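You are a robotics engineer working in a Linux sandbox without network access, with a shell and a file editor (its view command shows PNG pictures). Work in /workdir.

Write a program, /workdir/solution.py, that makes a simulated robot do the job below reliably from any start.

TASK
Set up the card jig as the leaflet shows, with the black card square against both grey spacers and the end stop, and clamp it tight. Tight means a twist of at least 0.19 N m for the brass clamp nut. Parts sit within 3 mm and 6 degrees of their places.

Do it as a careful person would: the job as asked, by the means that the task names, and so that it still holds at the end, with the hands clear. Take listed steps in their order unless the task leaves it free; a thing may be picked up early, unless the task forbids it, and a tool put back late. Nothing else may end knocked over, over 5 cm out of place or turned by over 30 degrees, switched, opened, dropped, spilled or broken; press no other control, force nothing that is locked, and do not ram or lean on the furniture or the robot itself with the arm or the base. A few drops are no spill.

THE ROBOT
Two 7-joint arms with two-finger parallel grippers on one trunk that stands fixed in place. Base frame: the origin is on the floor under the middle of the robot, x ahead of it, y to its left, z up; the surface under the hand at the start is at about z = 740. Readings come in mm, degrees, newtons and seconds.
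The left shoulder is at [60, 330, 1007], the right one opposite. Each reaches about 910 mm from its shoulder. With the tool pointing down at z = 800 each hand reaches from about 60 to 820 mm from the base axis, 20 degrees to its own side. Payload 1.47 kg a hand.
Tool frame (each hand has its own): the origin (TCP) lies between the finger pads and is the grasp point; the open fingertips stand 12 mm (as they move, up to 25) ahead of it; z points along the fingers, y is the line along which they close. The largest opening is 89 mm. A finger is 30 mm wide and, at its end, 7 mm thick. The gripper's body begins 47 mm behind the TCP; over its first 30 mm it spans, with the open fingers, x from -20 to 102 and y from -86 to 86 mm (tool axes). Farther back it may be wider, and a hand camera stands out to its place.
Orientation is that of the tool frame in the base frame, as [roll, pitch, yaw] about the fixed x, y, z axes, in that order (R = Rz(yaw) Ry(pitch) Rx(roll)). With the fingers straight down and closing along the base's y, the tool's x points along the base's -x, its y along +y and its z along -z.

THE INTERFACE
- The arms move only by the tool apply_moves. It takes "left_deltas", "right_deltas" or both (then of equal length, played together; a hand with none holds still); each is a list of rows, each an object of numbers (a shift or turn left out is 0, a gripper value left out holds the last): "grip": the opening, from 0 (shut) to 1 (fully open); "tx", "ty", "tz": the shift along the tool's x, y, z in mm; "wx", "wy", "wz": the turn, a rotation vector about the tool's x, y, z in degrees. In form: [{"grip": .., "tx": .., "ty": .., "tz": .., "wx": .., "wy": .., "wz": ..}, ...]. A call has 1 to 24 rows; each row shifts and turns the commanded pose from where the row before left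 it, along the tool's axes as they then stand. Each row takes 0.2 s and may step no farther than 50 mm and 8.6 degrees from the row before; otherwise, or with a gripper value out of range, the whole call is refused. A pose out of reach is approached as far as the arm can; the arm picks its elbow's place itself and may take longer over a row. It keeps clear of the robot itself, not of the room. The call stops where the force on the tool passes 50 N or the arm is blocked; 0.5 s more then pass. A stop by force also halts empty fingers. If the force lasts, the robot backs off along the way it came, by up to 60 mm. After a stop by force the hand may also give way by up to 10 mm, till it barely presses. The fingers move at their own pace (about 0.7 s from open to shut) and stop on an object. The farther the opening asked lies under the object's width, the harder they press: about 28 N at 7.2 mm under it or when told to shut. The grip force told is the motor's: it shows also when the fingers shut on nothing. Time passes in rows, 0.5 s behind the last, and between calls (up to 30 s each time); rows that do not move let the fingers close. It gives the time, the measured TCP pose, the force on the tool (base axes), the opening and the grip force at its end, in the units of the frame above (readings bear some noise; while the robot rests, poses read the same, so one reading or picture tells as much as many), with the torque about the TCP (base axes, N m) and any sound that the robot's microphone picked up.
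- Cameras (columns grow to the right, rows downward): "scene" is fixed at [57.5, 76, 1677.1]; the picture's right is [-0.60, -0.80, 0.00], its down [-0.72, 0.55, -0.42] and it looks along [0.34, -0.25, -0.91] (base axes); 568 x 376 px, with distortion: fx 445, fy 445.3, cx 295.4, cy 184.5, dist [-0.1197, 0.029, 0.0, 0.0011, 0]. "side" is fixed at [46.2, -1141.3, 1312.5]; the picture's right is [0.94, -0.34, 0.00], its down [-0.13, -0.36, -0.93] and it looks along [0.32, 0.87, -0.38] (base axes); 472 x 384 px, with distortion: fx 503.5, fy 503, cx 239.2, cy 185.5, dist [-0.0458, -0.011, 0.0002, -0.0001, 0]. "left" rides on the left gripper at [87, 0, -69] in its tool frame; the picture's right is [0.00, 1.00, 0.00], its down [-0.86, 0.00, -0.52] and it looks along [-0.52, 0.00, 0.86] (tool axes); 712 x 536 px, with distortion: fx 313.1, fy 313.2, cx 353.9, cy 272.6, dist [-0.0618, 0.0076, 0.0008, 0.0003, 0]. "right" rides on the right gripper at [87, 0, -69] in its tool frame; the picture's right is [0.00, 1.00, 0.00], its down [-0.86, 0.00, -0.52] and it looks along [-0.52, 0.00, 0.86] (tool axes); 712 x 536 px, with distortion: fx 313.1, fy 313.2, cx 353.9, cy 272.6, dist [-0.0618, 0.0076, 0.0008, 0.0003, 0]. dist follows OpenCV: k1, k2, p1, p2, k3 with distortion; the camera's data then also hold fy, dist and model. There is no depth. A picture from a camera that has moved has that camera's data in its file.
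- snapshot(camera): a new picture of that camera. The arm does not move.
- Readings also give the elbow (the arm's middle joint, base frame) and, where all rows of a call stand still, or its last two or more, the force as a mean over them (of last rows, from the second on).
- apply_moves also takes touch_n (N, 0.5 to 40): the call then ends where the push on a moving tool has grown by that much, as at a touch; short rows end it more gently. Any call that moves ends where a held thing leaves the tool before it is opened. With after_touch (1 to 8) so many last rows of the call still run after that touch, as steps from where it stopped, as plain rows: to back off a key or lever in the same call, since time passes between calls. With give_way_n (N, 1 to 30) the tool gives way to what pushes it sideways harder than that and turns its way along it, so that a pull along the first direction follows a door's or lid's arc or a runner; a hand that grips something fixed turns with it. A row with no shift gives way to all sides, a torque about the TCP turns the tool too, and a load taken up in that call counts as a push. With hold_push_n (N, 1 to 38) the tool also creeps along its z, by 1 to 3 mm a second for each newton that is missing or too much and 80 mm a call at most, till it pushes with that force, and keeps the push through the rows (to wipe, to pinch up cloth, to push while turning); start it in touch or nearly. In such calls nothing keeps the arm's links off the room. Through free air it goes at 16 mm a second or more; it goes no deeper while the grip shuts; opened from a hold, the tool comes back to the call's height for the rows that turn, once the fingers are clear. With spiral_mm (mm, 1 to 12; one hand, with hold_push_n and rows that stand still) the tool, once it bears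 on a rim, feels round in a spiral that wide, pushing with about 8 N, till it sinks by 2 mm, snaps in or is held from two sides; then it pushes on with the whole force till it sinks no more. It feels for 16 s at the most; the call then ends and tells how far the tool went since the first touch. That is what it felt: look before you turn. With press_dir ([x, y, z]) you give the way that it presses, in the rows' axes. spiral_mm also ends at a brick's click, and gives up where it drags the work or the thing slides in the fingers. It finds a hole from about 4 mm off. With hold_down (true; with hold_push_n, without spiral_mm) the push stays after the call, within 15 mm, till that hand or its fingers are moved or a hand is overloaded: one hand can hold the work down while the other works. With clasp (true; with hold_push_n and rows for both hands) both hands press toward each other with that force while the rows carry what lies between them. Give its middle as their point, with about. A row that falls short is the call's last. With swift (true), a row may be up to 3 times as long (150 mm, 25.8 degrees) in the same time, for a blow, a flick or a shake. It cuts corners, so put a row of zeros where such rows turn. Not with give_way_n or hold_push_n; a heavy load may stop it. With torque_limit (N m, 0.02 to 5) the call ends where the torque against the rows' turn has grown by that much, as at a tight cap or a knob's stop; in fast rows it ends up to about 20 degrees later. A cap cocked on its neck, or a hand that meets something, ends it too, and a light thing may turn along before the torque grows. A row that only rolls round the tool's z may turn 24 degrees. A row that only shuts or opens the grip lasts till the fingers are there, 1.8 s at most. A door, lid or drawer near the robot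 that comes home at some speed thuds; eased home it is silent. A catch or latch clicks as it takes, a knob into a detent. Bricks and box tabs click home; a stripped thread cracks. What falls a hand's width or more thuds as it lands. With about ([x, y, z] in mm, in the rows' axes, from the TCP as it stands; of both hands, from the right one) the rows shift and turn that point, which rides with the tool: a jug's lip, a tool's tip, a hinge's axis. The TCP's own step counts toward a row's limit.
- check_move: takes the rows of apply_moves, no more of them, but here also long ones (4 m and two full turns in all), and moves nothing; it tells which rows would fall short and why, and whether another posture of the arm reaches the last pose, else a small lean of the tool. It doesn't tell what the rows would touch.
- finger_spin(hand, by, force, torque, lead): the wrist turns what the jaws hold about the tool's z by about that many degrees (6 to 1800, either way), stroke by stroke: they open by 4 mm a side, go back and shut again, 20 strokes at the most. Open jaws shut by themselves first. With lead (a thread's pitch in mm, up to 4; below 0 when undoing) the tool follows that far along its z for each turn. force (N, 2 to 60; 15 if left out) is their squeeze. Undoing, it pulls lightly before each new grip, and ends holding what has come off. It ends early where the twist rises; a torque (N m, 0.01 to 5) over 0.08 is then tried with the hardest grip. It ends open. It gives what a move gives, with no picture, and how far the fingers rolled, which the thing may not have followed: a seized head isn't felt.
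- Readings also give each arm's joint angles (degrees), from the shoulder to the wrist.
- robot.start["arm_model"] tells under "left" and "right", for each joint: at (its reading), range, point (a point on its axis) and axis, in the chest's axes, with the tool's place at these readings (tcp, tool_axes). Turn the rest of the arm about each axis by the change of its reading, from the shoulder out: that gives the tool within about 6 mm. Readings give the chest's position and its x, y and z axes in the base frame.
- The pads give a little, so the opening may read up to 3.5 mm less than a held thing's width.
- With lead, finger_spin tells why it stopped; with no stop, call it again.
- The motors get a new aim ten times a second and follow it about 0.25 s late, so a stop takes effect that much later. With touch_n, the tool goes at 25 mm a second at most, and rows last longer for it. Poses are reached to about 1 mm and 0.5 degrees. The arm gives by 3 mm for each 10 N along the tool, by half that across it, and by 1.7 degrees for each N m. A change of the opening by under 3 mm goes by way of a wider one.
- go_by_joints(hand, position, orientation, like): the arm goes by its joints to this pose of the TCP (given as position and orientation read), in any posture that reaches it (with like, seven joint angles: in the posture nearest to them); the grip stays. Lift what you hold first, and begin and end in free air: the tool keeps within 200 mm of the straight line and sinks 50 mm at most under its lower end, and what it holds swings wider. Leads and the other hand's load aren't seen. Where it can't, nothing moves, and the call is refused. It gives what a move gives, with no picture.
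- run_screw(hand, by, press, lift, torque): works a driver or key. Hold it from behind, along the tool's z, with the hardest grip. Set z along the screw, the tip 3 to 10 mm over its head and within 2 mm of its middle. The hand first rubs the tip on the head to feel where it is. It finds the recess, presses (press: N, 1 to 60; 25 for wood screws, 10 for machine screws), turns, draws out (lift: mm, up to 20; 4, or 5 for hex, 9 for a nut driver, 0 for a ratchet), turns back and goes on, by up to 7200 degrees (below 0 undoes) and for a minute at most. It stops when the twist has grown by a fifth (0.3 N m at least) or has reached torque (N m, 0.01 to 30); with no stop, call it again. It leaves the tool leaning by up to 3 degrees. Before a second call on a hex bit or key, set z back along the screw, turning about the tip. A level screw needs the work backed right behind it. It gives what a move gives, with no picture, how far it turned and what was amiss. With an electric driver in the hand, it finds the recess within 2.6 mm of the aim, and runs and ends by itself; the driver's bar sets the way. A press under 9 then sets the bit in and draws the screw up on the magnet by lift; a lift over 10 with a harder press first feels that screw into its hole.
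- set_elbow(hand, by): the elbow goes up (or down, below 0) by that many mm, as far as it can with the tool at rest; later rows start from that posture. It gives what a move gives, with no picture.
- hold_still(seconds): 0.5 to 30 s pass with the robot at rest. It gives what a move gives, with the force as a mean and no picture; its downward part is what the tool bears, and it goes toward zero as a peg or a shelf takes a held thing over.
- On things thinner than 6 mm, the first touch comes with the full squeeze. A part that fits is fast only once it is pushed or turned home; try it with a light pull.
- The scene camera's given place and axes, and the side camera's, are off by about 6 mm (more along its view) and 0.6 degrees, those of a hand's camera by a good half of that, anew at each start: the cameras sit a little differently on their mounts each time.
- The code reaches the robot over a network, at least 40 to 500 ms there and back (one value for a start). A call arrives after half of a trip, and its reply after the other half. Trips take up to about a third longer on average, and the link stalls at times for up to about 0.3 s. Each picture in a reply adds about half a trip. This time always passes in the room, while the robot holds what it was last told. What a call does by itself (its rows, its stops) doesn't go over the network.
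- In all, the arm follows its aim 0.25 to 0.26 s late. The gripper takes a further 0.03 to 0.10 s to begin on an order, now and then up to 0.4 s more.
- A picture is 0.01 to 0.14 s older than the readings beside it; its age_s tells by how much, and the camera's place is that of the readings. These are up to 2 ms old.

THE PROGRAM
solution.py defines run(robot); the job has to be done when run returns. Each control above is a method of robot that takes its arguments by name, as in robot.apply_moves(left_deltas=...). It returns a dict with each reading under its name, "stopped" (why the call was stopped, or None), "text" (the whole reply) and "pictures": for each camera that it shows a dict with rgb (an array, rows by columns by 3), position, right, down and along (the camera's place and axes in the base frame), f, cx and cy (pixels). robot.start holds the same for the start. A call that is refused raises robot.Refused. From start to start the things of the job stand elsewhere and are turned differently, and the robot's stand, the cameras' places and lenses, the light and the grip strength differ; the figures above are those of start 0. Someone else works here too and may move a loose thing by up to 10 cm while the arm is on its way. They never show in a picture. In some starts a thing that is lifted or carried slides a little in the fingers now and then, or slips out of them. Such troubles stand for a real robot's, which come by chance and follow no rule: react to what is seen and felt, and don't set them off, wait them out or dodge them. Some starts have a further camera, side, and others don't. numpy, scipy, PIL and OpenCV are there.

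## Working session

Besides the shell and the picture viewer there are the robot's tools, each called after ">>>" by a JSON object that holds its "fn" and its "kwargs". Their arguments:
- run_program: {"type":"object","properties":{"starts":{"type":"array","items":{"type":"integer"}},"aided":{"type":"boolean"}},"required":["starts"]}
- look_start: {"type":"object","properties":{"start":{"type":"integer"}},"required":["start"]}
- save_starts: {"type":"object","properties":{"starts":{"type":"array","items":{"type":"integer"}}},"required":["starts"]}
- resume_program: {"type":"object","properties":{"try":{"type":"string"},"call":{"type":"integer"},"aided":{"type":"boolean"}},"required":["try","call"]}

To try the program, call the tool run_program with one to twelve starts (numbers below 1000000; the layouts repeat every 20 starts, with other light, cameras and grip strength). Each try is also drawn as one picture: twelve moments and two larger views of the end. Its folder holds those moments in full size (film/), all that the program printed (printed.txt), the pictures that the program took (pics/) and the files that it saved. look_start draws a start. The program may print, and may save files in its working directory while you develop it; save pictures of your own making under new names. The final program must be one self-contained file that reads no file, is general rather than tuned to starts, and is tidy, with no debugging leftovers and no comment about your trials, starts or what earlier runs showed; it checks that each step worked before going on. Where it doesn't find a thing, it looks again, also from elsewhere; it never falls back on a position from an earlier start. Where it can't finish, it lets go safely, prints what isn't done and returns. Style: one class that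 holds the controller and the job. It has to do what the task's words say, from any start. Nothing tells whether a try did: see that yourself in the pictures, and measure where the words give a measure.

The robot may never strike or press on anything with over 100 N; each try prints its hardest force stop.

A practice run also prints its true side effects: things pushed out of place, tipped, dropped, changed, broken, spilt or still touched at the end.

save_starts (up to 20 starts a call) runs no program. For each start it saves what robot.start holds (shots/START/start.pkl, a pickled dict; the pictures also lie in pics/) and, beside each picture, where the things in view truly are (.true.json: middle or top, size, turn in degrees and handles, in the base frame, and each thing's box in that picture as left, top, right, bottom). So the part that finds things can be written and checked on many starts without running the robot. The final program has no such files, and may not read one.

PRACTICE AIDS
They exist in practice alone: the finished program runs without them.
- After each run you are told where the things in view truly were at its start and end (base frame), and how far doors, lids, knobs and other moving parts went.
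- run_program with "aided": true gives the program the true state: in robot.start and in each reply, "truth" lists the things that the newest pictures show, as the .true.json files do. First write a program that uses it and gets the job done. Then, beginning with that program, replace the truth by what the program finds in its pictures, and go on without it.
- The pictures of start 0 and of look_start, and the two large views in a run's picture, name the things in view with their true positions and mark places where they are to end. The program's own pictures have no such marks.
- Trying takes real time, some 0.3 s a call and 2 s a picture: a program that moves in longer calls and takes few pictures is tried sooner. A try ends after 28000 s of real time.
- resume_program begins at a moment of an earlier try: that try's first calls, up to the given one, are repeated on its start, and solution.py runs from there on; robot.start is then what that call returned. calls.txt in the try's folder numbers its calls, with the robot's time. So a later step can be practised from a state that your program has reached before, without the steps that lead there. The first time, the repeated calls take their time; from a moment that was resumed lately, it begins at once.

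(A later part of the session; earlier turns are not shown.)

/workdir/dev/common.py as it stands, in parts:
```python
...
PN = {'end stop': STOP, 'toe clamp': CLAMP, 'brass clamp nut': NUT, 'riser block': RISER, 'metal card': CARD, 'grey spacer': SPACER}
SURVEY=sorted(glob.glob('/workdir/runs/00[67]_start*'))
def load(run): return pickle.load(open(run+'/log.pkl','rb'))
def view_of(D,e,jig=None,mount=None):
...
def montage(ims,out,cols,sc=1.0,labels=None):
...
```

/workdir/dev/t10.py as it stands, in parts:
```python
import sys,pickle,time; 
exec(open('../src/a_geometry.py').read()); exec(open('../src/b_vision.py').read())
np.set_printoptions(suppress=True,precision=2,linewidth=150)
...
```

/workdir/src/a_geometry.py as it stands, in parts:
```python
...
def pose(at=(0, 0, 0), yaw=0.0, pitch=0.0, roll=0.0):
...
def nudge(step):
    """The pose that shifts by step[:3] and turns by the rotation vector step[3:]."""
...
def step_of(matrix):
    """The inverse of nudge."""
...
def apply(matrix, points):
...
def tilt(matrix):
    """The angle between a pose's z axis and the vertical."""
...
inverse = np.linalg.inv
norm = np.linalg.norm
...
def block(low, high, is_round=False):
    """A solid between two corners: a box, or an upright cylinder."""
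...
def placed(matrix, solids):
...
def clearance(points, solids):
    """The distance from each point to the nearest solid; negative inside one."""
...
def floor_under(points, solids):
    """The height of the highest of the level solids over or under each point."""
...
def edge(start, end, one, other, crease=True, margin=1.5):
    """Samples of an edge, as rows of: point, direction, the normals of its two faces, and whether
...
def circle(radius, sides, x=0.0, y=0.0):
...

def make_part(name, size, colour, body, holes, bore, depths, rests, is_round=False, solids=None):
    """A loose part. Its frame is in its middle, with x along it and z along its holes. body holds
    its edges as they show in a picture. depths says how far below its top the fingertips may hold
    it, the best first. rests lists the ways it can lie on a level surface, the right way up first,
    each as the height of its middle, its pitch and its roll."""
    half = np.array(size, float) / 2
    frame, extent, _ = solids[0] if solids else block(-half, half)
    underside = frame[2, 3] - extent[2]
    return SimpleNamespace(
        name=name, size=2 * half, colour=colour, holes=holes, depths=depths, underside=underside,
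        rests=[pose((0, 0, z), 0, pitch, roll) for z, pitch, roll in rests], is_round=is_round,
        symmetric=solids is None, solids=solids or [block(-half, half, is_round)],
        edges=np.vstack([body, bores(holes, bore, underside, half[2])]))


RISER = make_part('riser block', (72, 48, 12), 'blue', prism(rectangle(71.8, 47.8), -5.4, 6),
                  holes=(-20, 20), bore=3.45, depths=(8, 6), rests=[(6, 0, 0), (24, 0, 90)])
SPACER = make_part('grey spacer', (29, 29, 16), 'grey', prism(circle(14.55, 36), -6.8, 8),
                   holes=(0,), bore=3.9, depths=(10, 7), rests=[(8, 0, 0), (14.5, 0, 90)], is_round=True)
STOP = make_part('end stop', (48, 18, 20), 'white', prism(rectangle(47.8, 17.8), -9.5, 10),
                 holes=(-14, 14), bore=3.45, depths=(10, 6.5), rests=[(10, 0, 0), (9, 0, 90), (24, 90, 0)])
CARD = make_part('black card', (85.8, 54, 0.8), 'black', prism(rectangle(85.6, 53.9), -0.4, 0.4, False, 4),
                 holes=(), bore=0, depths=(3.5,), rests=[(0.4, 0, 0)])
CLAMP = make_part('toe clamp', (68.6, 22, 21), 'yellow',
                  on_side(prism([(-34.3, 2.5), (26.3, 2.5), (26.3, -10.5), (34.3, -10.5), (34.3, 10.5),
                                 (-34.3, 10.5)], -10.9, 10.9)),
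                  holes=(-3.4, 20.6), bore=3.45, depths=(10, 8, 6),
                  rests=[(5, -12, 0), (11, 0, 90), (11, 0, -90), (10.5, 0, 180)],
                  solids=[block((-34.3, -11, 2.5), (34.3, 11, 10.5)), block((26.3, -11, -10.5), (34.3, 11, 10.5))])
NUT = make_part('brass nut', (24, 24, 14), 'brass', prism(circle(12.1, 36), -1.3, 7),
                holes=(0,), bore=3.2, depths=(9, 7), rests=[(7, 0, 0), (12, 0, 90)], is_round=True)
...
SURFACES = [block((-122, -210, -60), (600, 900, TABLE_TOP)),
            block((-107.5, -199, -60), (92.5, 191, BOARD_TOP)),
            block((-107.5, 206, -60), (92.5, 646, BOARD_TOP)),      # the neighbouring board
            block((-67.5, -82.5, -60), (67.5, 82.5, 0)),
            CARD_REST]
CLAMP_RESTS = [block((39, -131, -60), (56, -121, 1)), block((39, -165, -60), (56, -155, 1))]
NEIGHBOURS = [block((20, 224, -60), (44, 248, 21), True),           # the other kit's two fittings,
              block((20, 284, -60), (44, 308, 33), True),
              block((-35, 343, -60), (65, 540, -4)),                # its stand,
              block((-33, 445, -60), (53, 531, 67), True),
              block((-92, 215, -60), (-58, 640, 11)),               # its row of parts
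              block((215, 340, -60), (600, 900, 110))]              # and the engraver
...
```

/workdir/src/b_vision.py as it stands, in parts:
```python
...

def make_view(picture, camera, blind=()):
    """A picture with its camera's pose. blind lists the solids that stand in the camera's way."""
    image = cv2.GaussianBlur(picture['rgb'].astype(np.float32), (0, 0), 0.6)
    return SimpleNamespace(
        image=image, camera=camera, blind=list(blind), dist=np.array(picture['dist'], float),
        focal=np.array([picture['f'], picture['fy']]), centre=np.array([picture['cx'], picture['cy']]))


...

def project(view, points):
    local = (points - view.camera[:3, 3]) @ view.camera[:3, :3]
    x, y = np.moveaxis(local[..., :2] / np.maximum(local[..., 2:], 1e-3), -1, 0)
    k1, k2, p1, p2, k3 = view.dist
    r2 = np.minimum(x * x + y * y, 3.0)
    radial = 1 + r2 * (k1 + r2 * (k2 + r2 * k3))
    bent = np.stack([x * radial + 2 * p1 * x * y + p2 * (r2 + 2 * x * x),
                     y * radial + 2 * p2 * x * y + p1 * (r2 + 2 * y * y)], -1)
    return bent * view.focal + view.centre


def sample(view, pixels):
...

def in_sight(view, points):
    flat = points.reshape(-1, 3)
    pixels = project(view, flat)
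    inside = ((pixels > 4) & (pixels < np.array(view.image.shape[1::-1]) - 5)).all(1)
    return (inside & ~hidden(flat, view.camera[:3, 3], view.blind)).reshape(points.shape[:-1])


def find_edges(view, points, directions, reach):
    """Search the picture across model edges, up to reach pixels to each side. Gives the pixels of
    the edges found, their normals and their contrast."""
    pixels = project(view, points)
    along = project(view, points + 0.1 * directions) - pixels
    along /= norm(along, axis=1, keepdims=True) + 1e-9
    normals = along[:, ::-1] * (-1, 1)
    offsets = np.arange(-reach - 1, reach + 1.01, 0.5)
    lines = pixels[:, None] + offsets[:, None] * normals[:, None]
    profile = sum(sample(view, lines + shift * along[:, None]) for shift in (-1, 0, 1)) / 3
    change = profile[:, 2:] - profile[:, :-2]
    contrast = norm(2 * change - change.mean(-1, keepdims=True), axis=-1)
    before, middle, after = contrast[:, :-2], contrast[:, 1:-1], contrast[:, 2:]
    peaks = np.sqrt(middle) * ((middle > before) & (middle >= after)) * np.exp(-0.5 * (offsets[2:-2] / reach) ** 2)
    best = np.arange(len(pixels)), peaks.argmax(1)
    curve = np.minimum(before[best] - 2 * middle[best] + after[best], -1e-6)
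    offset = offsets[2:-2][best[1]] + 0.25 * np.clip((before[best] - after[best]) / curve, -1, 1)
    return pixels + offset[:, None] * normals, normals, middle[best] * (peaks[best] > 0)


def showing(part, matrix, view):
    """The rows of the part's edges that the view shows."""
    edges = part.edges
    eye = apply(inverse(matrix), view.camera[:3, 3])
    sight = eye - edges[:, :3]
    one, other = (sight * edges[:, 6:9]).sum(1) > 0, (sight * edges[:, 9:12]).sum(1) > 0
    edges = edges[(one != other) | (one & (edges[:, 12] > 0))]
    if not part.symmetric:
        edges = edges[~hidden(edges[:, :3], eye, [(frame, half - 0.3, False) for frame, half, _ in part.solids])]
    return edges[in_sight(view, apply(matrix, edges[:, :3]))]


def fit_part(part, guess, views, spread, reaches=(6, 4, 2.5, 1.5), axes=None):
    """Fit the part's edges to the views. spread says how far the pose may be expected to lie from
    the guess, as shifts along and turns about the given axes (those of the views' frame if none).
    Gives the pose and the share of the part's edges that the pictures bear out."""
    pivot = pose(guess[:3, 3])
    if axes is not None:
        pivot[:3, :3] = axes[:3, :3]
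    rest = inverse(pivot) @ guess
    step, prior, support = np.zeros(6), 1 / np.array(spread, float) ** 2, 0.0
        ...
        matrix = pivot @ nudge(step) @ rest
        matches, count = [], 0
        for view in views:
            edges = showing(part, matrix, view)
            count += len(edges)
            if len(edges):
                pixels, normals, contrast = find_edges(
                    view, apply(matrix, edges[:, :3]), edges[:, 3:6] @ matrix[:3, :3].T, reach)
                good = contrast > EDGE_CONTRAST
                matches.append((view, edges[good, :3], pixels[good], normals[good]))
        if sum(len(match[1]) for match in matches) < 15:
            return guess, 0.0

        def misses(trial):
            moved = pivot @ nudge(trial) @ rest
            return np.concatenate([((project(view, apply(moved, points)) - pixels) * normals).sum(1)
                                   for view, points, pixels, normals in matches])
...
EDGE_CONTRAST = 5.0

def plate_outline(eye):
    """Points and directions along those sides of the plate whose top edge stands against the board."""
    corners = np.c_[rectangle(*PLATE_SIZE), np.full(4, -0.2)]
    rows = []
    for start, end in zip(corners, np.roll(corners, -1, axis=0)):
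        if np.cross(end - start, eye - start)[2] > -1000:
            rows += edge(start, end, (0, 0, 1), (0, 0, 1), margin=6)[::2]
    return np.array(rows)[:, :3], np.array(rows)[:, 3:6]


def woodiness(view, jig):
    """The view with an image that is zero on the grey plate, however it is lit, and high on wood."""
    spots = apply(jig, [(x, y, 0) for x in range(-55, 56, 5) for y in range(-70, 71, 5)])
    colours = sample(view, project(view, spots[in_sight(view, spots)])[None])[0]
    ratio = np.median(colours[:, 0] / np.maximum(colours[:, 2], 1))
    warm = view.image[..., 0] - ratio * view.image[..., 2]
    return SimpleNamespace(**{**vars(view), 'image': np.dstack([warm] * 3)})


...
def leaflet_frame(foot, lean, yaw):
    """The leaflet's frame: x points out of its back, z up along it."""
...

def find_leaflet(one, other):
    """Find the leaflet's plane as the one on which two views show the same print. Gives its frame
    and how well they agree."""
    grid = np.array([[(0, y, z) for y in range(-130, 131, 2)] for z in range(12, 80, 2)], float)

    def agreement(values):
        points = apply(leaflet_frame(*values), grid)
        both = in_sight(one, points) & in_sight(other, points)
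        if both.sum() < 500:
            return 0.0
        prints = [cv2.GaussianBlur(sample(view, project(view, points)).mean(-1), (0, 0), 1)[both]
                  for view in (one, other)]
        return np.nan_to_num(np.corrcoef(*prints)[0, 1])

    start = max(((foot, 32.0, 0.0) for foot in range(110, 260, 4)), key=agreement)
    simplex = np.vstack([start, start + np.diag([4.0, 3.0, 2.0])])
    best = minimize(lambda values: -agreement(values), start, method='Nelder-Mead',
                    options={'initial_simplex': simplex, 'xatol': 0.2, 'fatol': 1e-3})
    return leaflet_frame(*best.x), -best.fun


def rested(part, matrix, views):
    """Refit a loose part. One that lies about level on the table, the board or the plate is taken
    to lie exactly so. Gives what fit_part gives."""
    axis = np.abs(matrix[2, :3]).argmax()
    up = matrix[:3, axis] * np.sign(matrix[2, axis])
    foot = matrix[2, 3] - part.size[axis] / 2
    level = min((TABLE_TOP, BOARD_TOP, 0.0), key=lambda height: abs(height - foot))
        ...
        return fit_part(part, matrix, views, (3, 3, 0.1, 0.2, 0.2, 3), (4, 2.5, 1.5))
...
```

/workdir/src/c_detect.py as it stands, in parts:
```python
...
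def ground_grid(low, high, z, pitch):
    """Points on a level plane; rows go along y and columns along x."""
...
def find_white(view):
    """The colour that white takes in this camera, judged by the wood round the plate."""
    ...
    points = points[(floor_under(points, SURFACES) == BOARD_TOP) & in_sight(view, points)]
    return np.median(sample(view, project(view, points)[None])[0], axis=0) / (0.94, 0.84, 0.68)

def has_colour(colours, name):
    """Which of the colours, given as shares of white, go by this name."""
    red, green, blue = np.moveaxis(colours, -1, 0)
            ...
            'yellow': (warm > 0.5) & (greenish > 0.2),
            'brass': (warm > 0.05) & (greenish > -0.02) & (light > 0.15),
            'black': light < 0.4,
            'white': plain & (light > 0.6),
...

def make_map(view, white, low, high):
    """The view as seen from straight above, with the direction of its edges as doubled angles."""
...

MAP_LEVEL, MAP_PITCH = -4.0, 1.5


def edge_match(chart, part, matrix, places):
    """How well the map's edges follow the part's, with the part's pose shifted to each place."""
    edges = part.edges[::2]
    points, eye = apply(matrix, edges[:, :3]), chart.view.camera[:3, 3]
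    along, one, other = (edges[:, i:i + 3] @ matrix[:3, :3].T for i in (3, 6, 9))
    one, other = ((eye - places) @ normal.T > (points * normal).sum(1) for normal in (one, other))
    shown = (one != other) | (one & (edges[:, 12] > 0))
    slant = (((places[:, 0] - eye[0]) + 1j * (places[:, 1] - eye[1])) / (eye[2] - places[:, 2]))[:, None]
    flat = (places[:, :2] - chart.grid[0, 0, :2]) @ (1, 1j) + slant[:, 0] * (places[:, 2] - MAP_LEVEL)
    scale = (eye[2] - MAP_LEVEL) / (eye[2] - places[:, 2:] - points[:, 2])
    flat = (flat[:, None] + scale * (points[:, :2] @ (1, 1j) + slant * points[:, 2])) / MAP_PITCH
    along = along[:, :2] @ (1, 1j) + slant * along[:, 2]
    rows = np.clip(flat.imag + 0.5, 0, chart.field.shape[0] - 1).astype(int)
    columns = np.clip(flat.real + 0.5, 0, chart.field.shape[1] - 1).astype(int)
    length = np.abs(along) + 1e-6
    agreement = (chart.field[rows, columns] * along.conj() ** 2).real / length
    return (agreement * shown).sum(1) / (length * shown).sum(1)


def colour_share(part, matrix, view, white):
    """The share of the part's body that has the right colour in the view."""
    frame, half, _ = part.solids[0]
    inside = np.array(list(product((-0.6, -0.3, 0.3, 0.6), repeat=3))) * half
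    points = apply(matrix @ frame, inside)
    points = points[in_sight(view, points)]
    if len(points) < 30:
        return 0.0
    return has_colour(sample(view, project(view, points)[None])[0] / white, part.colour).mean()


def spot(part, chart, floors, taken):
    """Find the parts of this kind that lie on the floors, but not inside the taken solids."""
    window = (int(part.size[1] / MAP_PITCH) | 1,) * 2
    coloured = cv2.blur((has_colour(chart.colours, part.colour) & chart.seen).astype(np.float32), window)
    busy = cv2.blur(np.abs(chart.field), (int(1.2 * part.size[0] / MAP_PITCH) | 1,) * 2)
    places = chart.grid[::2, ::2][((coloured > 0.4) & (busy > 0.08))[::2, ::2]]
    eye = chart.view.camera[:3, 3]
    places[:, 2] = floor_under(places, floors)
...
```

```bash
cd /workdir
python - <<'EOF'
s=open('src/b_vision.py').read()
s=s.replace('''def project(view, points):''','''def behind(view, solids):
    """The same view with more solids in the camera's way."""
    return SimpleNamespace(**{**vars(view), 'blind': view.blind + list(solids)})


def project(view, points):''')
s=s.replace('''def in_sight(view, points):''','''def colours_at(view, points):
    return sample(view, project(view, points)[None])[0]


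def in_sight(view, points):''')
s=s.replace('''the edges found, their normals and their contrast."""''','''the edges found, their normals and their contrast, which is 1 or more for a clear edge."""''')
s=s.replace('''    return pixels + offset[:, None] * normals, normals, middle[best] * (peaks[best] > 0)
''','''    clear = 7 + 0.08 * profile[:, 2:-2][best].mean(-1)
    return pixels + offset[:, None] * normals, normals, middle[best] * (peaks[best] > 0) / clear
''')
a=s.index("def fit_part("); b=s.index("def plate_outline")
s=s[:a]+'''def evidence(part, matrix, view):
    """For each edge sample that the view should show: how well the picture bears it out, from 0
    to 1, and the direction in which it faces in the picture."""
    edges = showing(part, matrix, view)
    if not len(edges):
        return np.zeros(0), np.zeros(0)
    points = apply(matrix, edges[:, :3])
    pixels, normals, contrast = find_edges(view, points, edges[:, 3:6] @ matrix[:3, :3].T, 1.5)
    near = np.abs(((project(view, points) - pixels) * normals).sum(1)) < 0.9
    outward = normals * np.sign(((pixels - project(view, matrix[:3, 3])) * normals).sum(1))[:, None]
    return near * np.minimum(contrast, 1) ** 2, np.arctan2(outward[:, 1], outward[:, 0])


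def fit_part(part, guess, views, spread, reaches=(6, 4, 2.5, 1.5), axes=None):
    """Fit the part's edges to the views. spread says how far the pose may be expected to lie from
    the guess, as shifts along and turns about the given axes (those of the views' frame if none).
    Gives the pose and its support: the share of the part's edges that the pictures bear out."""
    pivot = pose(guess[:3, 3])
    if axes is not None:
        pivot[:3, :3] = axes[:3, :3]
    rest = inverse(pivot) @ guess
    step, prior = np.zeros(6), 1 / np.array(spread, float) ** 2
    for reach in reaches:
        matrix = pivot @ nudge(step) @ rest
        matches = []
        for view in views:
            edges = showing(part, matrix, view)
            if len(edges):
                pixels, normals, contrast = find_edges(
                    view, apply(matrix, edges[:, :3]), edges[:, 3:6] @ matrix[:3, :3].T, reach)
                good = contrast > FAINT_EDGE
                matches.append((view, edges[good, :3], pixels[good], normals[good]))
        if sum(len(match[1]) for match in matches) < 15:
            return guess, 0.0

        def misses(trial):
            moved = pivot @ nudge(trial) @ rest
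            return np.concatenate([((project(view, apply(moved, points)) - pixels) * normals).sum(1)
                                   for view, points, pixels, normals in matches])

        for _ in range(4):
            miss = misses(step)
            slope = np.stack([(misses(step + 0.01 * unit) - miss) / 0.01 for unit in np.eye(6)], 1)
            weight = 1 / (1 + (miss / max(0.4, reach / 4)) ** 2)
            step -= np.linalg.solve((slope.T * weight) @ slope + np.diag(prior),
                                    (slope.T * weight) @ miss + prior * step)
    matrix = pivot @ nudge(step) @ rest
    borne_out = np.concatenate([evidence(part, matrix, view)[0] for view in views])
    return matrix, borne_out.sum() / max(len(borne_out), 20)


def nearest_rest(part, matrix):
    """Which of the part's ways to lie comes nearest to the pose."""
    return max(part.rests, key=lambda rest: rest[2, :3] @ matrix[2, :3])


def fit_resting(part, guess, views, floors):
    """Fit a loose part: as lying squarely on one of the floors, unless the views show that it leans."""
    free, support = fit_part(part, guess, views, (4, 4, 3, 3, 3, 4))
    rest = nearest_rest(part, free)
    yaw = step_of(free @ inverse(rest))[5]
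    level = pose((*free[:2, 3], floor_under(free[None, :3, 3], floors)[0]), yaw) @ rest
    level, level_support = fit_part(part, level, views, (4, 4, 0.2, 0.05, 0.05, 4))
    return (level, level_support) if level_support > support - 0.07 else (free, support)


'''+s[b:]
s=s[:s.index("def rested(")].rstrip()+"\n"
s=s.replace("contrast > EDGE_CONTRAST","contrast > FAINT_EDGE")
s=s.replace("colours = sample(view, project(view, spots[in_sight(view, spots)])[None])[0]","colours = colours_at(view, spots[in_sight(view, spots)])")
s=s.replace('''def make_view(''','''FAINT_EDGE = 0.35


def make_view(''',1)
s=s.replace("np.dstack([warm] * 3)","np.dstack([warm + 100] * 3)")
a=s.index("def find_leaflet(")
s=s[:a]+'''def find_leaflet(views):
    """Find the leaflet's plane as the one on which the other views show the same print as the
    first. Gives its frame and how well they agree."""
    grid = np.array([[(0, y, z) for y in range(-150, 151, 2)] for z in range(12, 100, 2)], float)

    def agreement(values):
        points = apply(leaflet_frame(*values), grid)
        seen = [in_sight(view, points) for view in views]
        prints = [cv2.GaussianBlur(sample(view, project(view, points)).mean(-1), (0, 0), 1) for view in views]
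        shared = [(seen[0] & other_seen, other) for other_seen, other in zip(seen[1:], prints[1:])]
        likeness = [np.corrcoef(prints[0][both], other[both])[0, 1] for both, other in shared if both.sum() > 600]
        return np.nan_to_num(np.mean(likeness)) if likeness else 0.0

    start = max(((foot, 31.0, 0.0) for foot in range(110, 260, 4)), key=agreement)
    simplex = np.vstack([start, start + np.diag([4.0, 3.0, 2.0])])
    best = minimize(lambda values: 0.0005 * (values[1] - 31) ** 2 - agreement(values), start, method='Nelder-Mead',
                    options={'initial_simplex': simplex, 'xatol': 0.2, 'fatol': 1e-3})
    return leaflet_frame(*best.x), -best.fun
'''
open('src/b_vision.py','w').write(s)

s=open('src/c_detect.py').read()
s=s.replace("np.median(sample(view, project(view, points)[None])[0], axis=0)","np.median(colours_at(view, points), axis=0)")
s=s.replace("'black': light < 0.4,","'black': (colours.max(-1) < 0.3) | (plain & (light < 0.55)),")
s=s[:s.index("def make_map(")]+'''MAP_LEVEL, MAP_PITCH = -4.0, 1.5


def make_map(view, white, reach):
    """The view as seen from straight above, within reach of the point that it looks at. It holds
    the colours, the places near dark spots, and the edges' directions as doubled angles."""
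    eye = view.camera[:3, 3]
    sight = view.camera[:3, :3] @ (0, -0.15, 1)
    middle = (eye + sight * (MAP_LEVEL - eye[2]) / sight[2])[:2]
    grid = ground_grid(middle - reach, middle + reach, MAP_LEVEL, MAP_PITCH)
    seen = in_sight(view, grid)
    colours = (sample(view, project(view, grid)) / white).astype(np.float32)
    light = colours.max(-1)
    dark = (light < 0.65 * cv2.morphologyEx(light, cv2.MORPH_CLOSE, np.ones((9, 9)))) | (light < 0.2) | ~seen
    tones = np.sqrt(np.maximum(colours, 0) + 0.02)
    tones = 2 * tones - tones.mean(-1, keepdims=True)
    doubled = -((cv2.Sobel(tones, -1, 1, 0) + 1j * cv2.Sobel(tones, -1, 0, 1)) ** 2).sum(-1)
    doubled = doubled / (np.abs(doubled) + 0.1) * seen
    field = cv2.GaussianBlur(doubled.real, (0, 0), 1) + 1j * cv2.GaussianBlur(doubled.imag, (0, 0), 1)
    return SimpleNamespace(eye=eye, white=white, grid=grid, seen=seen, colours=colours, field=field,
                           dark=cv2.dilate(dark.astype(np.uint8), np.ones((3, 3))) > 0)


def map_cells(chart, places, points):
    """The map's rows and columns in which the points show, once shifted to each of the places."""
    x, y, z = ((places[:, i, None] - chart.eye[i]).astype(np.float32) + points[:, i].astype(np.float32)
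               for i in range(3))
    scale = np.float32((MAP_LEVEL - chart.eye[2]) / MAP_PITCH) / z
    corner = ((chart.eye - chart.grid[0, 0]) / MAP_PITCH + 0.5).astype(np.float32)
    return (np.clip(y * scale + corner[1], 0, chart.seen.shape[0] - 1).astype(int),
            np.clip(x * scale + corner[0], 0, chart.seen.shape[1] - 1).astype(int))


def edge_match(chart, part, matrix, places):
    """How well the map follows the part's edges and holes, with its pose shifted to each place."""
    scores = np.zeros(len(places))
    holes = np.array([(x, 0, part.size[2] / 2) for x in part.holes if matrix[2, 2] > 0.8]).reshape(-1, 3)
    likely = chart.dark[map_cells(chart, places, apply(matrix, holes))].all(1)
    places, edges = places[likely], part.edges[::3]
    points = apply(matrix, edges[:, :3])
    along, one, other = (edges[:, i:i + 3] @ matrix[:3, :3].T for i in (3, 6, 9))
    sight = chart.eye - places
    one, other = (sight @ normal.T > (points * normal).sum(1) for normal in (one, other))
    shown = (one != other) | (one & (edges[:, 12] > 0))
    slant = (sight[:, :2] @ (1, 1j) / sight[:, 2]).astype(np.complex64)
    along = (along[:, :2] @ (1, 1j)).astype(np.complex64) - slant[:, None] * along[:, 2].astype(np.float32)
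    length = np.abs(along) + 1e-6
    agreement = (chart.field[map_cells(chart, places, points)] * along.conj() ** 2).real / length
    scores[likely] = (agreement * shown).sum(1) / (length * shown).sum(1)
    return scores


def likeness(part, matrix, view, white):
    """How much the view looks like the part at this pose, from 0 to 1. Its edges, each of its
    sides, its colour and its holes all have to be there."""
    if in_sight(view, apply(matrix, part.edges[:, :3])).mean() < 0.6:
        return 0.0
    borne_out, facing = evidence(part, matrix, view)
    sides = [borne_out[np.cos(facing - angle) > 0.6] for angle in np.arange(8) * np.pi / 4]
    frame, half, _ = part.solids[0]
    body = apply(matrix @ frame, np.array(list(product((-0.6, -0.3, 0.3, 0.6), repeat=3))) * half)
    marks = [borne_out.mean(), has_colour(colours_at(view, body) / white, part.colour).mean() + 0.4]
    marks += [side.mean() + 0.3 for side in sides if len(side) > 4]
    for x in part.holes if matrix[2, 2] > 0.8 else ():
        spots = apply(matrix, np.c_[np.vstack([(x, 0), circle(6.5, 8, x)]), np.full(9, part.size[2] / 2)])
        if in_sight(view, spots).all():
            light = colours_at(view, spots).mean(-1)
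            marks.append(1.4 - light[0] / max(np.median(light[1:]), 1))
    return min(marks)


def spot(part, rests, chart, view, floors, taken):
    """Find the parts of this kind that lie on the floors in one of the given ways, but not inside
    the taken solids. Gives their poses."""
    coloured = cv2.blur((has_colour(chart.colours, part.colour) & chart.seen).astype(np.float32),
                        (int(part.size[1] / MAP_PITCH) | 1,) * 2)
    busy = cv2.blur(np.abs(chart.field), (int(1.2 * part.size[0] / MAP_PITCH) | 1,) * 2)
    places = chart.grid[::2, ::2][((coloured > 0.35) & (busy > 0.08))[::2, ::2]]
    places[:, 2] = floor_under(places, floors)
    places = places[np.isfinite(places[:, 2])]
    rise = places[:, 2:] + part.size[2] / 2 - MAP_LEVEL
    places[:, :2] += (chart.eye[:2] - places[:, :2]) * rise / (chart.eye[2] - MAP_LEVEL)
    places = places[clearance(places + (0, 0, part.size[2] / 2), taken) > 0]
    fits = []
    for rest in rests if len(places) else ():
        spin = 1 if part.is_round and tilt(rest) < 1 else 180 if part.symmetric and tilt(rest) % 90 < 1 else 360
        yaws = range(0, spin, 10)
        scores = np.array([edge_match(chart, part, pose(yaw=yaw) @ rest, places) for yaw in yaws])
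        best = scores.max(0)
        for _ in range(5):
            top = best.argmax()
            if best[top] < 0.22:
                break
            matrix = pose(places[top], yaws[scores[:, top].argmax()]) @ rest
            slack = 3 if part.is_round else 6
            for _ in range(2):
                matrix, _ = fit_part(part, matrix, [view], (4, 4, 3, slack, slack, 6))
            fits.append((likeness(part, matrix, view, chart.white), matrix))
            best[norm(places - places[top], axis=1) < 8] = 0
    found = []
    for mark, matrix in sorted(fits, key=lambda fit: -fit[0]):
        if mark > 0.68 and clearance(matrix[None, :3, 3], taken)[0] > 0 and all(
                norm(matrix[:2, 3] - other[:2, 3]) > part.size[1] * 0.8 for other in found):
            found.append(matrix)
    return found


def survey(parts, sought, view, white, reach, floors, taken):
    """Find loose parts of these kinds in a view, as (part, pose). Parts that lie askew or on their
    side take long to find: only the kinds that are sought are looked for in that way."""
    chart = make_map(view, white, reach)
    found = []
    for part in sorted(parts, key=lambda part: -part.size[0]):
        searches = [part.rests[:1]]
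        if part in sought:
            leans = [(0, 22)] if part.is_round else [(0, 18), (18, 0)] + [(0, -18), (-18, 0)] * (not part.symmetric)
            searches += [part.rests[1:], [pose((0, 0, 5), 0, *lean) @ part.rests[0] for lean in leans]]
        for rests in searches:
            others = [solid for other, matrix in found for solid in placed(matrix, other.solids)]
            poses = spot(part, rests, chart, behind(view, others), floors, taken + others)
            found += [(part, matrix) for matrix in poses]
            if poses:
                break
    return found
'''
open('src/c_detect.py','w').write(s)
s=open('src/a_geometry.py').read()
s=s.replace('''    return SimpleNamespace(
        name=name,''','''    return Part(
        name=name,''')
s=s.replace('''def make_part(''','''class Part(SimpleNamespace):
    __eq__, __hash__ = object.__eq__, object.__hash__


def make_part(''')
open('src/a_geometry.py','w').write(s)
EOF
cat > dev/t15.py <<'EOF'
exec(open('/workdir/dev/common.py').read())
def true_pose(part, t):
    if part is CLAMP: return pose(t['centre'], t['yaw'], -t['tilt'] if t['tilt'] < 45 else 0, 90 if t['tilt'] > 45 else 0)
    return pose(t['centre'], t['yaw'] + (90 if part in (RISER, CARD) else 0))
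ALL=(RISER,SPACER,STOP,CARD,CLAMP,NUT); n=0; t0=time.time(); nv=0
for r in SURVEY[int(sys.argv[1])::int(sys.argv[2])]:
    D=load(r); W={}
    T={(t['name'],tuple(t['centre'])):t for e in D['log'] for t in e['truth'] if t['name'] in PN and t['centre'][2]>744}
    L,a=find_leaflet([view_of(D,D['log'][i]) for i in (0,1,2,4)]); print(r[-2:],'leaflet',step_of(L),round(a,2))
    taken=CLAMP_RESTS+NEIGHBOURS+placed(L,[block((-4, -215, -10), (200, 210, 320))])
    for i,e in enumerate(D['log']):
        v=view_of(D,e); h=e['hand']; J=D['jig'][h]; nv+=1
        if h not in W: W[h]=find_white(v)
        F=survey(ALL,ALL if len(sys.argv)>3 else [CLAMP],v,W[h],min(260,v.camera[2,3]),SURFACES,taken)
        tr=[(PN[t['name']],inverse(J)@true_pose(PN[t['name']],t)) for t in T.values()]
        for p,m in F:
            q=min((q for o,q in tr if o is p),key=lambda q:norm(m[:3,3]-q[:3,3])); d=norm(m[:3,3]-q[:3,3])
            ang=np.degrees(np.arccos(min(1,abs(m[:3,2]@q[:3,2])))); ax=0 if p.is_round else np.degrees(np.arccos(min(1,(abs if p.symmetric else float)(m[:3,0]@q[:3,0]))))
            n+=1
            if d>8 or ang>14 or ax>11: print('  false',r[-2:],i,p.name,np.array([d,ang,ax,likeness(p,m,v,W[h]),norm(v.camera[:3,3]-m[:3,3])]),m[:3,3])
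        for p,q in tr:
            px=project(v,q[:3,3]); 
            if in_sight(v,apply(q,p.edges[:,:3])).all() and norm(v.camera[:2,3]-q[:2,3])<0.7*v.camera[2,3] and not any(o is p and norm(m[:3,3]-q[:3,3])<8 for o,m in F): print('  miss',r[-2:],i,p.name,round(norm(v.camera[:3,3]-q[:3,3])))
print('found',n,'s/view',(time.time()-t0)/nv)
EOF
export OMP_NUM_THREADS=1 OPENBLAS_NUM_THREADS=1; (python dev/t15.py 0 2 >dev/o0 2>&1 & python dev/t15.py 1 2 >dev/o1 2>&1; wait); cat dev/o0 dev/o1
```

```text
20 leaflet [177.02   0.   -20.     0.47  30.89  -1.69] 0.92
  false 20 0 toe clamp [  8.2   77.65 176.55   0.73 333.67] [ 129.54 -122.47   -8.62]
  false 20 1 black card [ 12.35   4.6    4.97   0.72 225.86] [ 35.69 136.86   6.85]
  false 20 12 black card [ 23.45   1.88   1.94   0.71 242.97] [ 15.67 145.46   0.76]
  false 20 17 black card [  8.56   0.8    0.74   0.92 227.09] [ 47.47 145.99   0.52]
  false 20 18 black card [  9.5    0.64   0.81   0.89 203.59] [ 48.48 146.02   0.14]
22 leaflet [167.25   0.   -20.     0.1   29.04  -0.38] 0.83
  false 22 9 toe clamp [ 18.49  74.62  26.67   0.68 333.89] [ 114.38 -120.1    -8.13]
  false 22 13 toe clamp [ 14.99  71.62 177.53   0.78 424.89] [ 116.55 -125.27   -6.55]
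  false 22 13 toe clamp [ 32.13  70.99   1.98   0.69 412.52] [ 113.59 -105.6    -8.66]
  miss 22 17 grey spacer 191
25 leaflet [186.24   0.   -20.     0.1   30.43  -0.36] 0.97
  false 25 9 toe clamp [ 20.92   6.09   1.12   0.73 359.25] [ 142.28 -134.44  -16.86]
  false 25 10 toe clamp [  8.66   6.5   17.57   0.75 300.61] [ 133.4  -109.98  -10.63]
  false 25 18 black card [ 36.12   4.06  89.74   0.73 189.84] [ 69.28 165.38   2.57]
31 leaflet [177.2    0.   -20.    -0.71  27.75   2.86] 0.82
  miss 31 2 brass nut 186
  false 31 10 black card [  9.36   3.14   2.38   0.73 225.59] [ 36.15 139.57   4.64]
  false 31 18 black card [ 32.54   3.14  89.59   0.69 200.75] [ 71.7  150.53 -11.64]
36 leaflet [174.96   0.   -20.    -0.    29.82   0.  ] 0.86
  false 36 2 toe clamp [  7.61  14.73  14.5    0.73 307.93] [ 104.65 -175.91   -9.96]
  false 36 9 toe clamp [ 20.13  87.49  18.54   0.69 355.52] [  94.45 -155.17   -0.48]
  miss 36 13 riser block 281
  false 36 15 black card [345.1    5.39  88.78   0.73 441.45] [361.44 267.46 -23.39]
  miss 36 17 grey spacer 194
  false 36 18 black card [  9.2    0.84   1.04   0.94 181.46] [ 48.32 146.53   0.13]
found 304 s/view 1.3168583774566651
32 leaflet [157.43   0.   -20.    -0.11  29.87   0.42] 0.93
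  false 32 9 toe clamp [ 15.67  87.58   9.76   0.69 384.5 ] [ 125.34 -160.68  -15.32]
  false 32 18 black card [ 25.72   4.95  89.42   0.81 195.74] [ 61.67 131.39  -0.27]
  miss 32 18 grey spacer 185
24 leaflet [181.72   0.   -20.     0.05  29.67  -0.19] 0.91
  false 24 5 toe clamp [  3.57  14.69   0.8    0.9  304.25] [ 138.73 -107.54  -16.97]
  false 24 12 black card [  7.06  11.79  14.81   0.8  243.36] [ 32.24 145.74   1.  ]
  false 24 17 black card [ 20.96   1.94  89.2    0.79 216.49] [ 53.42 161.04   0.28]
26 leaflet [167.06   0.   -20.     0.13  28.56  -0.5 ] 0.79
  false 26 0 end stop [  5.65  16.41  10.76   0.77 288.64] [   2.12 -122.78   -5.98]
  miss 26 0 riser block 314
  miss 26 5 riser block 303
  false 26 8 toe clamp [  6.03  14.7    2.51   0.83 187.77] [117.24 -62.6  -20.01]
  false 26 11 black card [  9.48   2.93   1.64   0.74 232.52] [ 36.43 139.07   4.09]
  false 26 11 black card [121.51   0.58  88.5    0.68 271.46] [123.19  56.72 -17.01]
34 leaflet [159.97   0.   -20.    -0.05  30.69   0.2 ] 0.97
  false 34 12 black card [ 18.42   3.2   89.95   0.69 249.41] [ 24.66 153.02   0.08]
37 leaflet [177.82   0.   -20.    -0.99  29.83   3.7 ] 0.93
  false 37 3 black card [ 21.45   2.39   2.97   0.71 256.43] [ 20.5  146.53  -1.21]
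found 309 s/view 1.2662356543540954
```

```bash
cd /workdir; cat >> dev/common.py <<'EOF'
def true_pose(part, t):
    if part is CLAMP: return pose(t['centre'], t['yaw'], -t['tilt'] if t['tilt'] < 45 else 0, 90 if t['tilt'] > 45 else 0)
    return pose(t['centre'], t['yaw'] + (90 if part in (RISER, CARD) else 0))
def crop(v,m,p,half=None,n=260,dots=True):
    half=half or p.size[0]*0.5+16
    c=project(v,m[:3,3]); d=norm(v.camera[:3,3]-m[:3,3]); r=half*313/d
    gx,gy=np.meshgrid(np.linspace(-r,r,n),np.linspace(-r,r,n))
    im=np.clip(sample(v,np.dstack([gx+c[0],gy+c[1]])),0,255).astype(np.uint8).copy()
    E=showing(p,m,v)
    if dots and len(E):
        for q,w in zip(project(v,apply(m,E[:,:3])),evidence(p,m,v)[0]):
            u=(q-c+r)/(2*r)*(n-1); cv2.circle(im,(int(u[0]+.5),int(u[1]+.5)),1,(0,255,0) if w>.5 else (255,0,0),-1)
    return im
EOF
cat > dev/t20.py <<'EOF'
exec(open('/workdir/dev/common.py').read())
cases=[('22',17,SPACER),('36',17,SPACER),('32',18,SPACER),('31',2,NUT),('26',0,RISER),('20',18,CARD),('25',18,CARD),('24',17,CARD),('26',8,CLAMP),('26',0,STOP),('24',5,CLAMP),('36',13,RISER),('20',0,CLAMP),('25',10,CLAMP),('36',2,CLAMP)]
ims=[];lab=[]
for s,i,p in cases:
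    D=load([r for r in SURVEY if r.endswith(s)][0]); e=D['log'][i]; v=view_of(D,e); J=D['jig'][e['hand']]
    W=find_white(view_of(D,[x for x in D['log'] if x['hand']==e['hand']][0]))
    T=[inverse(J)@true_pose(p,t) for x in D['log'] for t in x['truth'] if PN.get(t['name']) is p and t['centre'][2]>744]
    q=min(T,key=lambda q:norm(q[:3,3]-v.camera[:3,3])); m,sup=fit_part(p,q,[v],(2,2,2,3,3,3),(3,2,1.5))
    b,f=evidence(p,m,v); sides=[b[np.cos(f-a)>.6].mean() for a in np.arange(8)*np.pi/4 if (np.cos(f-a)>.6).sum()>4]
    fr,half,_=p.solids[0]; body=apply(m@fr,np.array(list(product((-0.6,-0.3,0.3,0.6),repeat=3)))*half); col=colours_at(v,body)/W
    print(s,i,p.name,'sup %.2f side %.2f col %.2f like %.2f'%(sup,min(sides),has_colour(col,p.colour).mean(),likeness(p,m,v,W)),np.median(col,0),step_of(inverse(q)@m))
    ims.append(crop(v,m,p)); lab.append(f'{s} {i}')
montage(ims,'/workdir/dev/a.png',5,1,lab)
EOF
python dev/t20.py
```

```text
22 17 grey spacer sup 0.79 side 0.69 col 1.00 like 0.79 [0.7  0.71 0.77] [ 0.15  0.22  0.6   1.46 -2.    0.11]
36 17 grey spacer sup 0.69 side 0.35 col 1.00 like 0.65 [0.7  0.69 0.73] [-0.26 -0.2   0.42  0.02 -1.02  0.09]
32 18 grey spacer sup 0.77 side 0.36 col 0.97 like 0.66 [0.71 0.71 0.77] [ 0.17  0.74  0.07 -0.02 -0.47 -0.32]
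31 2 brass nut sup 0.86 side 0.77 col 0.22 like 0.62 [1.04 1.06 1.03] [-0.45 -0.36  1.13  0.23 -0.15  0.13]
26 0 riser block sup 0.94 side 0.80 col 1.00 like 0.94 [0.1  0.44 0.87] [-1.07  0.36 -1.62 -9.3   1.11  0.32]
20 18 black card sup 0.98 side 0.95 col 0.50 like 0.00 [0.65 0.66 0.66] [-0.82 -0.17  0.23 -0.47  0.27 -0.38]
25 18 black card sup 0.98 side 0.95 col 1.00 like 0.00 [0.2  0.19 0.18] [-1.    0.28  0.27 -0.75 -0.4  -0.4 ]
24 17 black card sup 0.98 side 0.95 col 0.88 like 0.00 [0.09 0.08 0.06] [-1.68  0.2   0.    0.39  0.12 -0.54]
26 8 toe clamp sup 0.76 side 0.58 col 0.98 like 0.76 [0.93 0.83 0.03] [ 0.38  0.27 -0.95  0.81  0.24  0.44]
26 0 end stop sup 0.94 side 0.90 col 0.91 like 0.94 [0.97 0.96 0.96] [-0.17  0.02 -0.16  1.01 -0.09  0.48]
24 5 toe clamp sup 0.84 side 0.61 col 1.00 like 0.84 [1.12 1.01 0.18] [ 0.59  0.36 -0.35  1.52 -0.41  0.33]
36 13 riser block sup 0.85 side 0.35 col 1.00 like 0.65 [0.18 0.48 0.9 ] [ 0.18  0.17  0.91 -0.32  0.37 -0.14]
20 0 toe clamp sup 0.70 side 0.59 col 0.59 like 0.00 [0.82 0.73 0.08] [-0.23  1.44  0.11  0.9  -1.24  0.53]
25 10 toe clamp sup 0.88 side 0.68 col 0.53 like 0.00 [0.46 0.39 0.09] [-1.12  1.34 -0.35 -0.48 -0.11  0.1 ]
36 2 toe clamp sup 0.90 side 0.79 col 1.00 like 0.76 [1.08 0.97 0.13] [-1.44 -1.35  0.73 -1.73  0.02  0.08]
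```

View /workdir/dev/a.png

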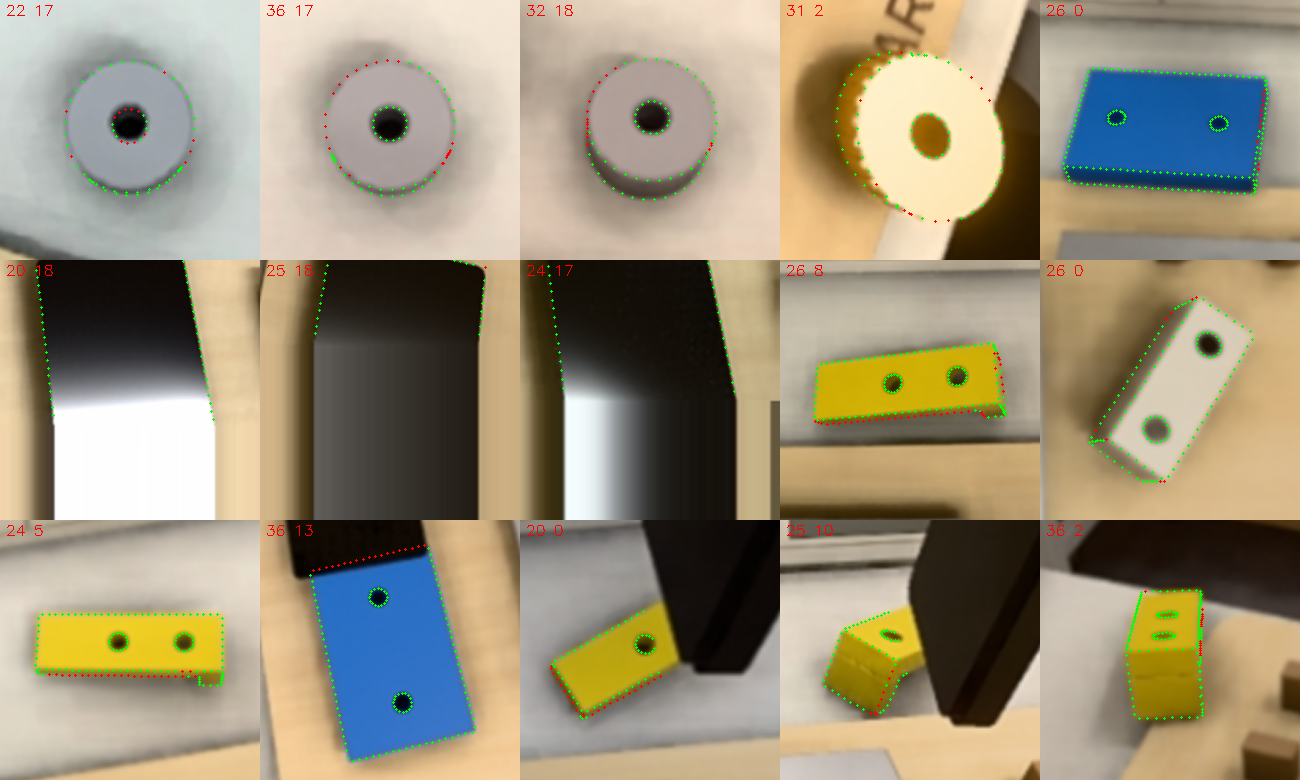

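```bash
cd /workdir; python - <<'EOF'
s=open('src/b_vision.py').read()
old=s[s.index("    sight = eye - edges[:, :3]\n"):s.index("    if not part.symmetric:")]
s=s.replace(old,'''    sight = eye - edges[:, :3]
    one, other = ((sight * edges[:, i:i + 3]).sum(1) / norm(sight, axis=1) for i in (6, 9))
    edges = edges[np.where(edges[:, 12] > 0, np.maximum(one, other) > 0.17, one * other < 0)]
''')
s=s.replace('''"""The rows of the part's edges that the view shows."""''','''"""The rows of the part's edges that the view shows. A face seen at a graze merges with its
    upper edge."""''')
s=s.replace("lambda values: 0.0005 * (values[1] - 31) ** 2 - agreement(values), start, method='Nelder-Mead',\n                    options","lambda values: (values - start) ** 2 @ (0, 0.001, 0.004) - agreement(values), start,\n                    method='Nelder-Mead', options")
s=s.replace("(foot, 31.0, 0.0)","(foot, 30.0, 0.0)")
open('src/b_vision.py','w').write(s)
s=open('src/c_detect.py').read()
s=s.replace("'black': (colours.max(-1) < 0.3) | (plain & (light < 0.55)),","'black': (colours.max(-1) < 0.3) | plain,")
s=s.replace("'brass': (warm > 0.05) & (greenish > -0.02) & (light > 0.15),","'brass': ((warm > 0.05) & (greenish > -0.02) & (light > 0.15)) | (light > 0.95),")
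s=s.replace('''go by this name."""''','''go by this name. Brass and the
    glossy card may shine white."""''')
a=s.index("def likeness("); b=s.index("def spot(")
s=s[:a]+'''def likeness(part, matrix, view, white):
    """How much the view looks like the part at this pose, from 0 to 1. Its edges, its colour, its
    holes and each of its sides all have to be there; the sides the more so where no hole shows."""
    if in_sight(view, apply(matrix, part.edges[:, :3])).mean() < 0.75:
        return 0.0
    borne_out, facing = evidence(part, matrix, view)
    frame, half, _ = part.solids[0]
    body = apply(matrix @ frame, np.array(list(product((-0.6, -0.3, 0.3, 0.6), repeat=3))) * half)
    marks = [borne_out.mean(), has_colour(colours_at(view, body) / white, part.colour).mean() + 0.4]
    holes = part.holes if matrix[2, 2] > 0.8 else ()
    for x in holes:
        spots = apply(matrix, np.c_[np.vstack([(x, 0), circle(6.5, 8, x)]), np.full(9, part.size[2] / 2)])
        light = colours_at(view, spots).mean(-1)
        marks.append(1.4 - light[0] / max(np.median(light[1:]), 1))
    for angle in np.arange(8) * np.pi / 4:
        side = borne_out[np.cos(facing - angle) > 0.6]
        marks.append((side.mean() if len(side) > 2 else 0.3) + (0.5 if holes else 0.2))
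    return min(marks)


'''+s[b:]
old=s[s.index("            matrix = pose(places[top]"):s.index("            best[norm(places")]
s=s.replace(old,'''            guess = pose(places[top], yaws[scores[:, top].argmax()]) @ rest
            square, _ = fit_part(part, guess, [view], (4, 4, 2, 0.3, 0.3, 6))
            fits.append((likeness(part, square, view, chart.white) + 0.03, square))
            for _ in range(2):
                guess, _ = fit_part(part, guess, [view], (4, 4, 3, 6, 6, 6))
            fits.append((likeness(part, guess, view, chart.white), guess))
''')
s=s.replace("if mark > 0.68 and","if mark > 0.7 and")
open('src/c_detect.py','w').write(s)
EOF
export OMP_NUM_THREADS=1 OPENBLAS_NUM_THREADS=1; (python dev/t15.py 0 2 >dev/o0 2>&1 & python dev/t15.py 1 2 >dev/o1 2>&1; wait); cat dev/o0 dev/o1
```

```text
20 leaflet [179.37   0.   -20.    -0.02  29.34   0.08] 0.92
22 leaflet [167.33   0.   -20.    -0.01  28.89   0.04] 0.83
25 leaflet [188.5    0.   -20.     0.01  29.51  -0.03] 0.97
31 leaflet [174.99   0.   -20.    -0.01  27.81   0.02] 0.82
36 leaflet [175.14   0.   -20.     0.01  29.65  -0.03] 0.86
found 267 s/view 2.415075008869171
32 leaflet [157.33   0.   -20.    -0.05  29.74   0.17] 0.93
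  miss 32 7 toe clamp 183
  false 32 9 toe clamp [ 15.66  87.61  10.05   0.74 384.54] [ 125.35 -160.71  -15.34]
24 leaflet [182.11   0.   -20.    -0.01  29.43   0.05] 0.91
26 leaflet [166.97   0.   -20.     0.02  28.48  -0.09] 0.8
  miss 26 0 riser block 314
  miss 26 5 riser block 303
34 leaflet [160.82   0.   -20.    -0.06  29.78   0.23] 0.97
37 leaflet [179.97   0.   -20.    -0.12  29.45   0.47] 0.92
found 277 s/view 2.320597319602966
```

```bash
cd /workdir; cat > dev/t20.py <<'EOF'
exec(open('/workdir/dev/common.py').read())
cases=[('32',7,CLAMP),('32',9,CLAMP),('32',4,CLAMP),('32',5,CLAMP),('26',0,RISER)]
ims=[];lab=[]
for s,i,p in cases:
    D=load([r for r in SURVEY if r.endswith(s)][0]); e=D['log'][i]; v=view_of(D,e); J=D['jig'][e['hand']]
    W=find_white(view_of(D,[x for x in D['log'] if x['hand']==e['hand']][0]))
    T=[inverse(J)@true_pose(p,t) for x in D['log'] for t in x['truth'] if PN.get(t['name']) is p and t['centre'][2]>744]
    q=min(T,key=lambda q:norm(q[:3,3]-v.camera[:3,3]))
    m,sup=max((fit_part(p,g,[v],(2,2,2,3,3,3),(3,2,1.5)) for g in (q,q@pose(roll=180),q@pose(yaw=180),q@pose(pitch=180))),key=lambda f:f[1])
    b,f=evidence(p,m,v); sides=[b[np.cos(f-a)>.6].mean() for a in np.arange(8)*np.pi/4 if (np.cos(f-a)>.6).sum()>2]
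    print(s,i,p.name,'sup %.2f side %.2f like %.2f'%(sup,min(sides),likeness(p,m,v,W)),step_of(inverse(q)@m),m[:3,3])
    ch=make_map(v,W,min(260,v.camera[2,3])); F=survey([CARD,p],[p],v,W,260,SURFACES,[]); print([(a.name,step_of(b)) for a,b in F])
    ims.append(crop(v,m,p)); lab.append(f'{s} {i}')
montage(ims,'/workdir/dev/a.png',5,1,lab)
EOF
python dev/t20.py
```

```text
32 7 toe clamp sup 0.71 side 0.29 like 0.49 [-0.1  -0.14  0.79 -0.81 -0.42 -1.3 ] [ 137.56 -167.46   -9.26]
[]
32 9 toe clamp sup 0.96 side 0.91 like 0.96 [ 1.21  1.19 -0.09  1.02 -1.54  0.74] [ 137.68 -169.37   -9.71]
[('black card', array([ 41.07, 146.22,  -1.21,  -0.13,  -0.08,  -0.11])), ('toe clamp', array([ 125.36, -160.65,  -15.29,   -5.59,   -7.01, -131.91]))]
32 4 toe clamp sup 0.97 side 0.85 like 0.97 [ 0.8  -0.09  0.22  1.03 -0.32 -0.96] [ 137.51 -168.53   -9.21]
[('black card', array([ 200.15, -129.18,  -17.86,    8.68,   -1.62,   95.13])), ('toe clamp', array([ 137.21, -168.53,   -9.05,   48.67,  -94.66,  -94.49]))]
32 5 toe clamp sup 0.99 side 0.97 like 0.99 [ 0.48 -0.64  0.37  0.9  -0.51 -0.19] [ 137.57 -168.18   -9.76]
[('black card', array([ 40.46, 146.39,  -0.36,  -0.29,  -0.  ,   0.02])), ('toe clamp', array([ 137.62, -168.3 ,  -10.13,   48.81,  -94.53,  -94.32]))]
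26 0 riser block sup 0.98 side 0.87 like 0.98 [ -0.62  -0.07  -0.16 170.41   0.33  -1.35] [114.52  49.84 -10.64]
[('black card', array([ 40.65, 146.69,  -1.55,  -0.21,  -0.03,   0.07])), ('riser block', array([113.89,  49.52, -10.18,   8.75,   7.36,  88.77]))]
```

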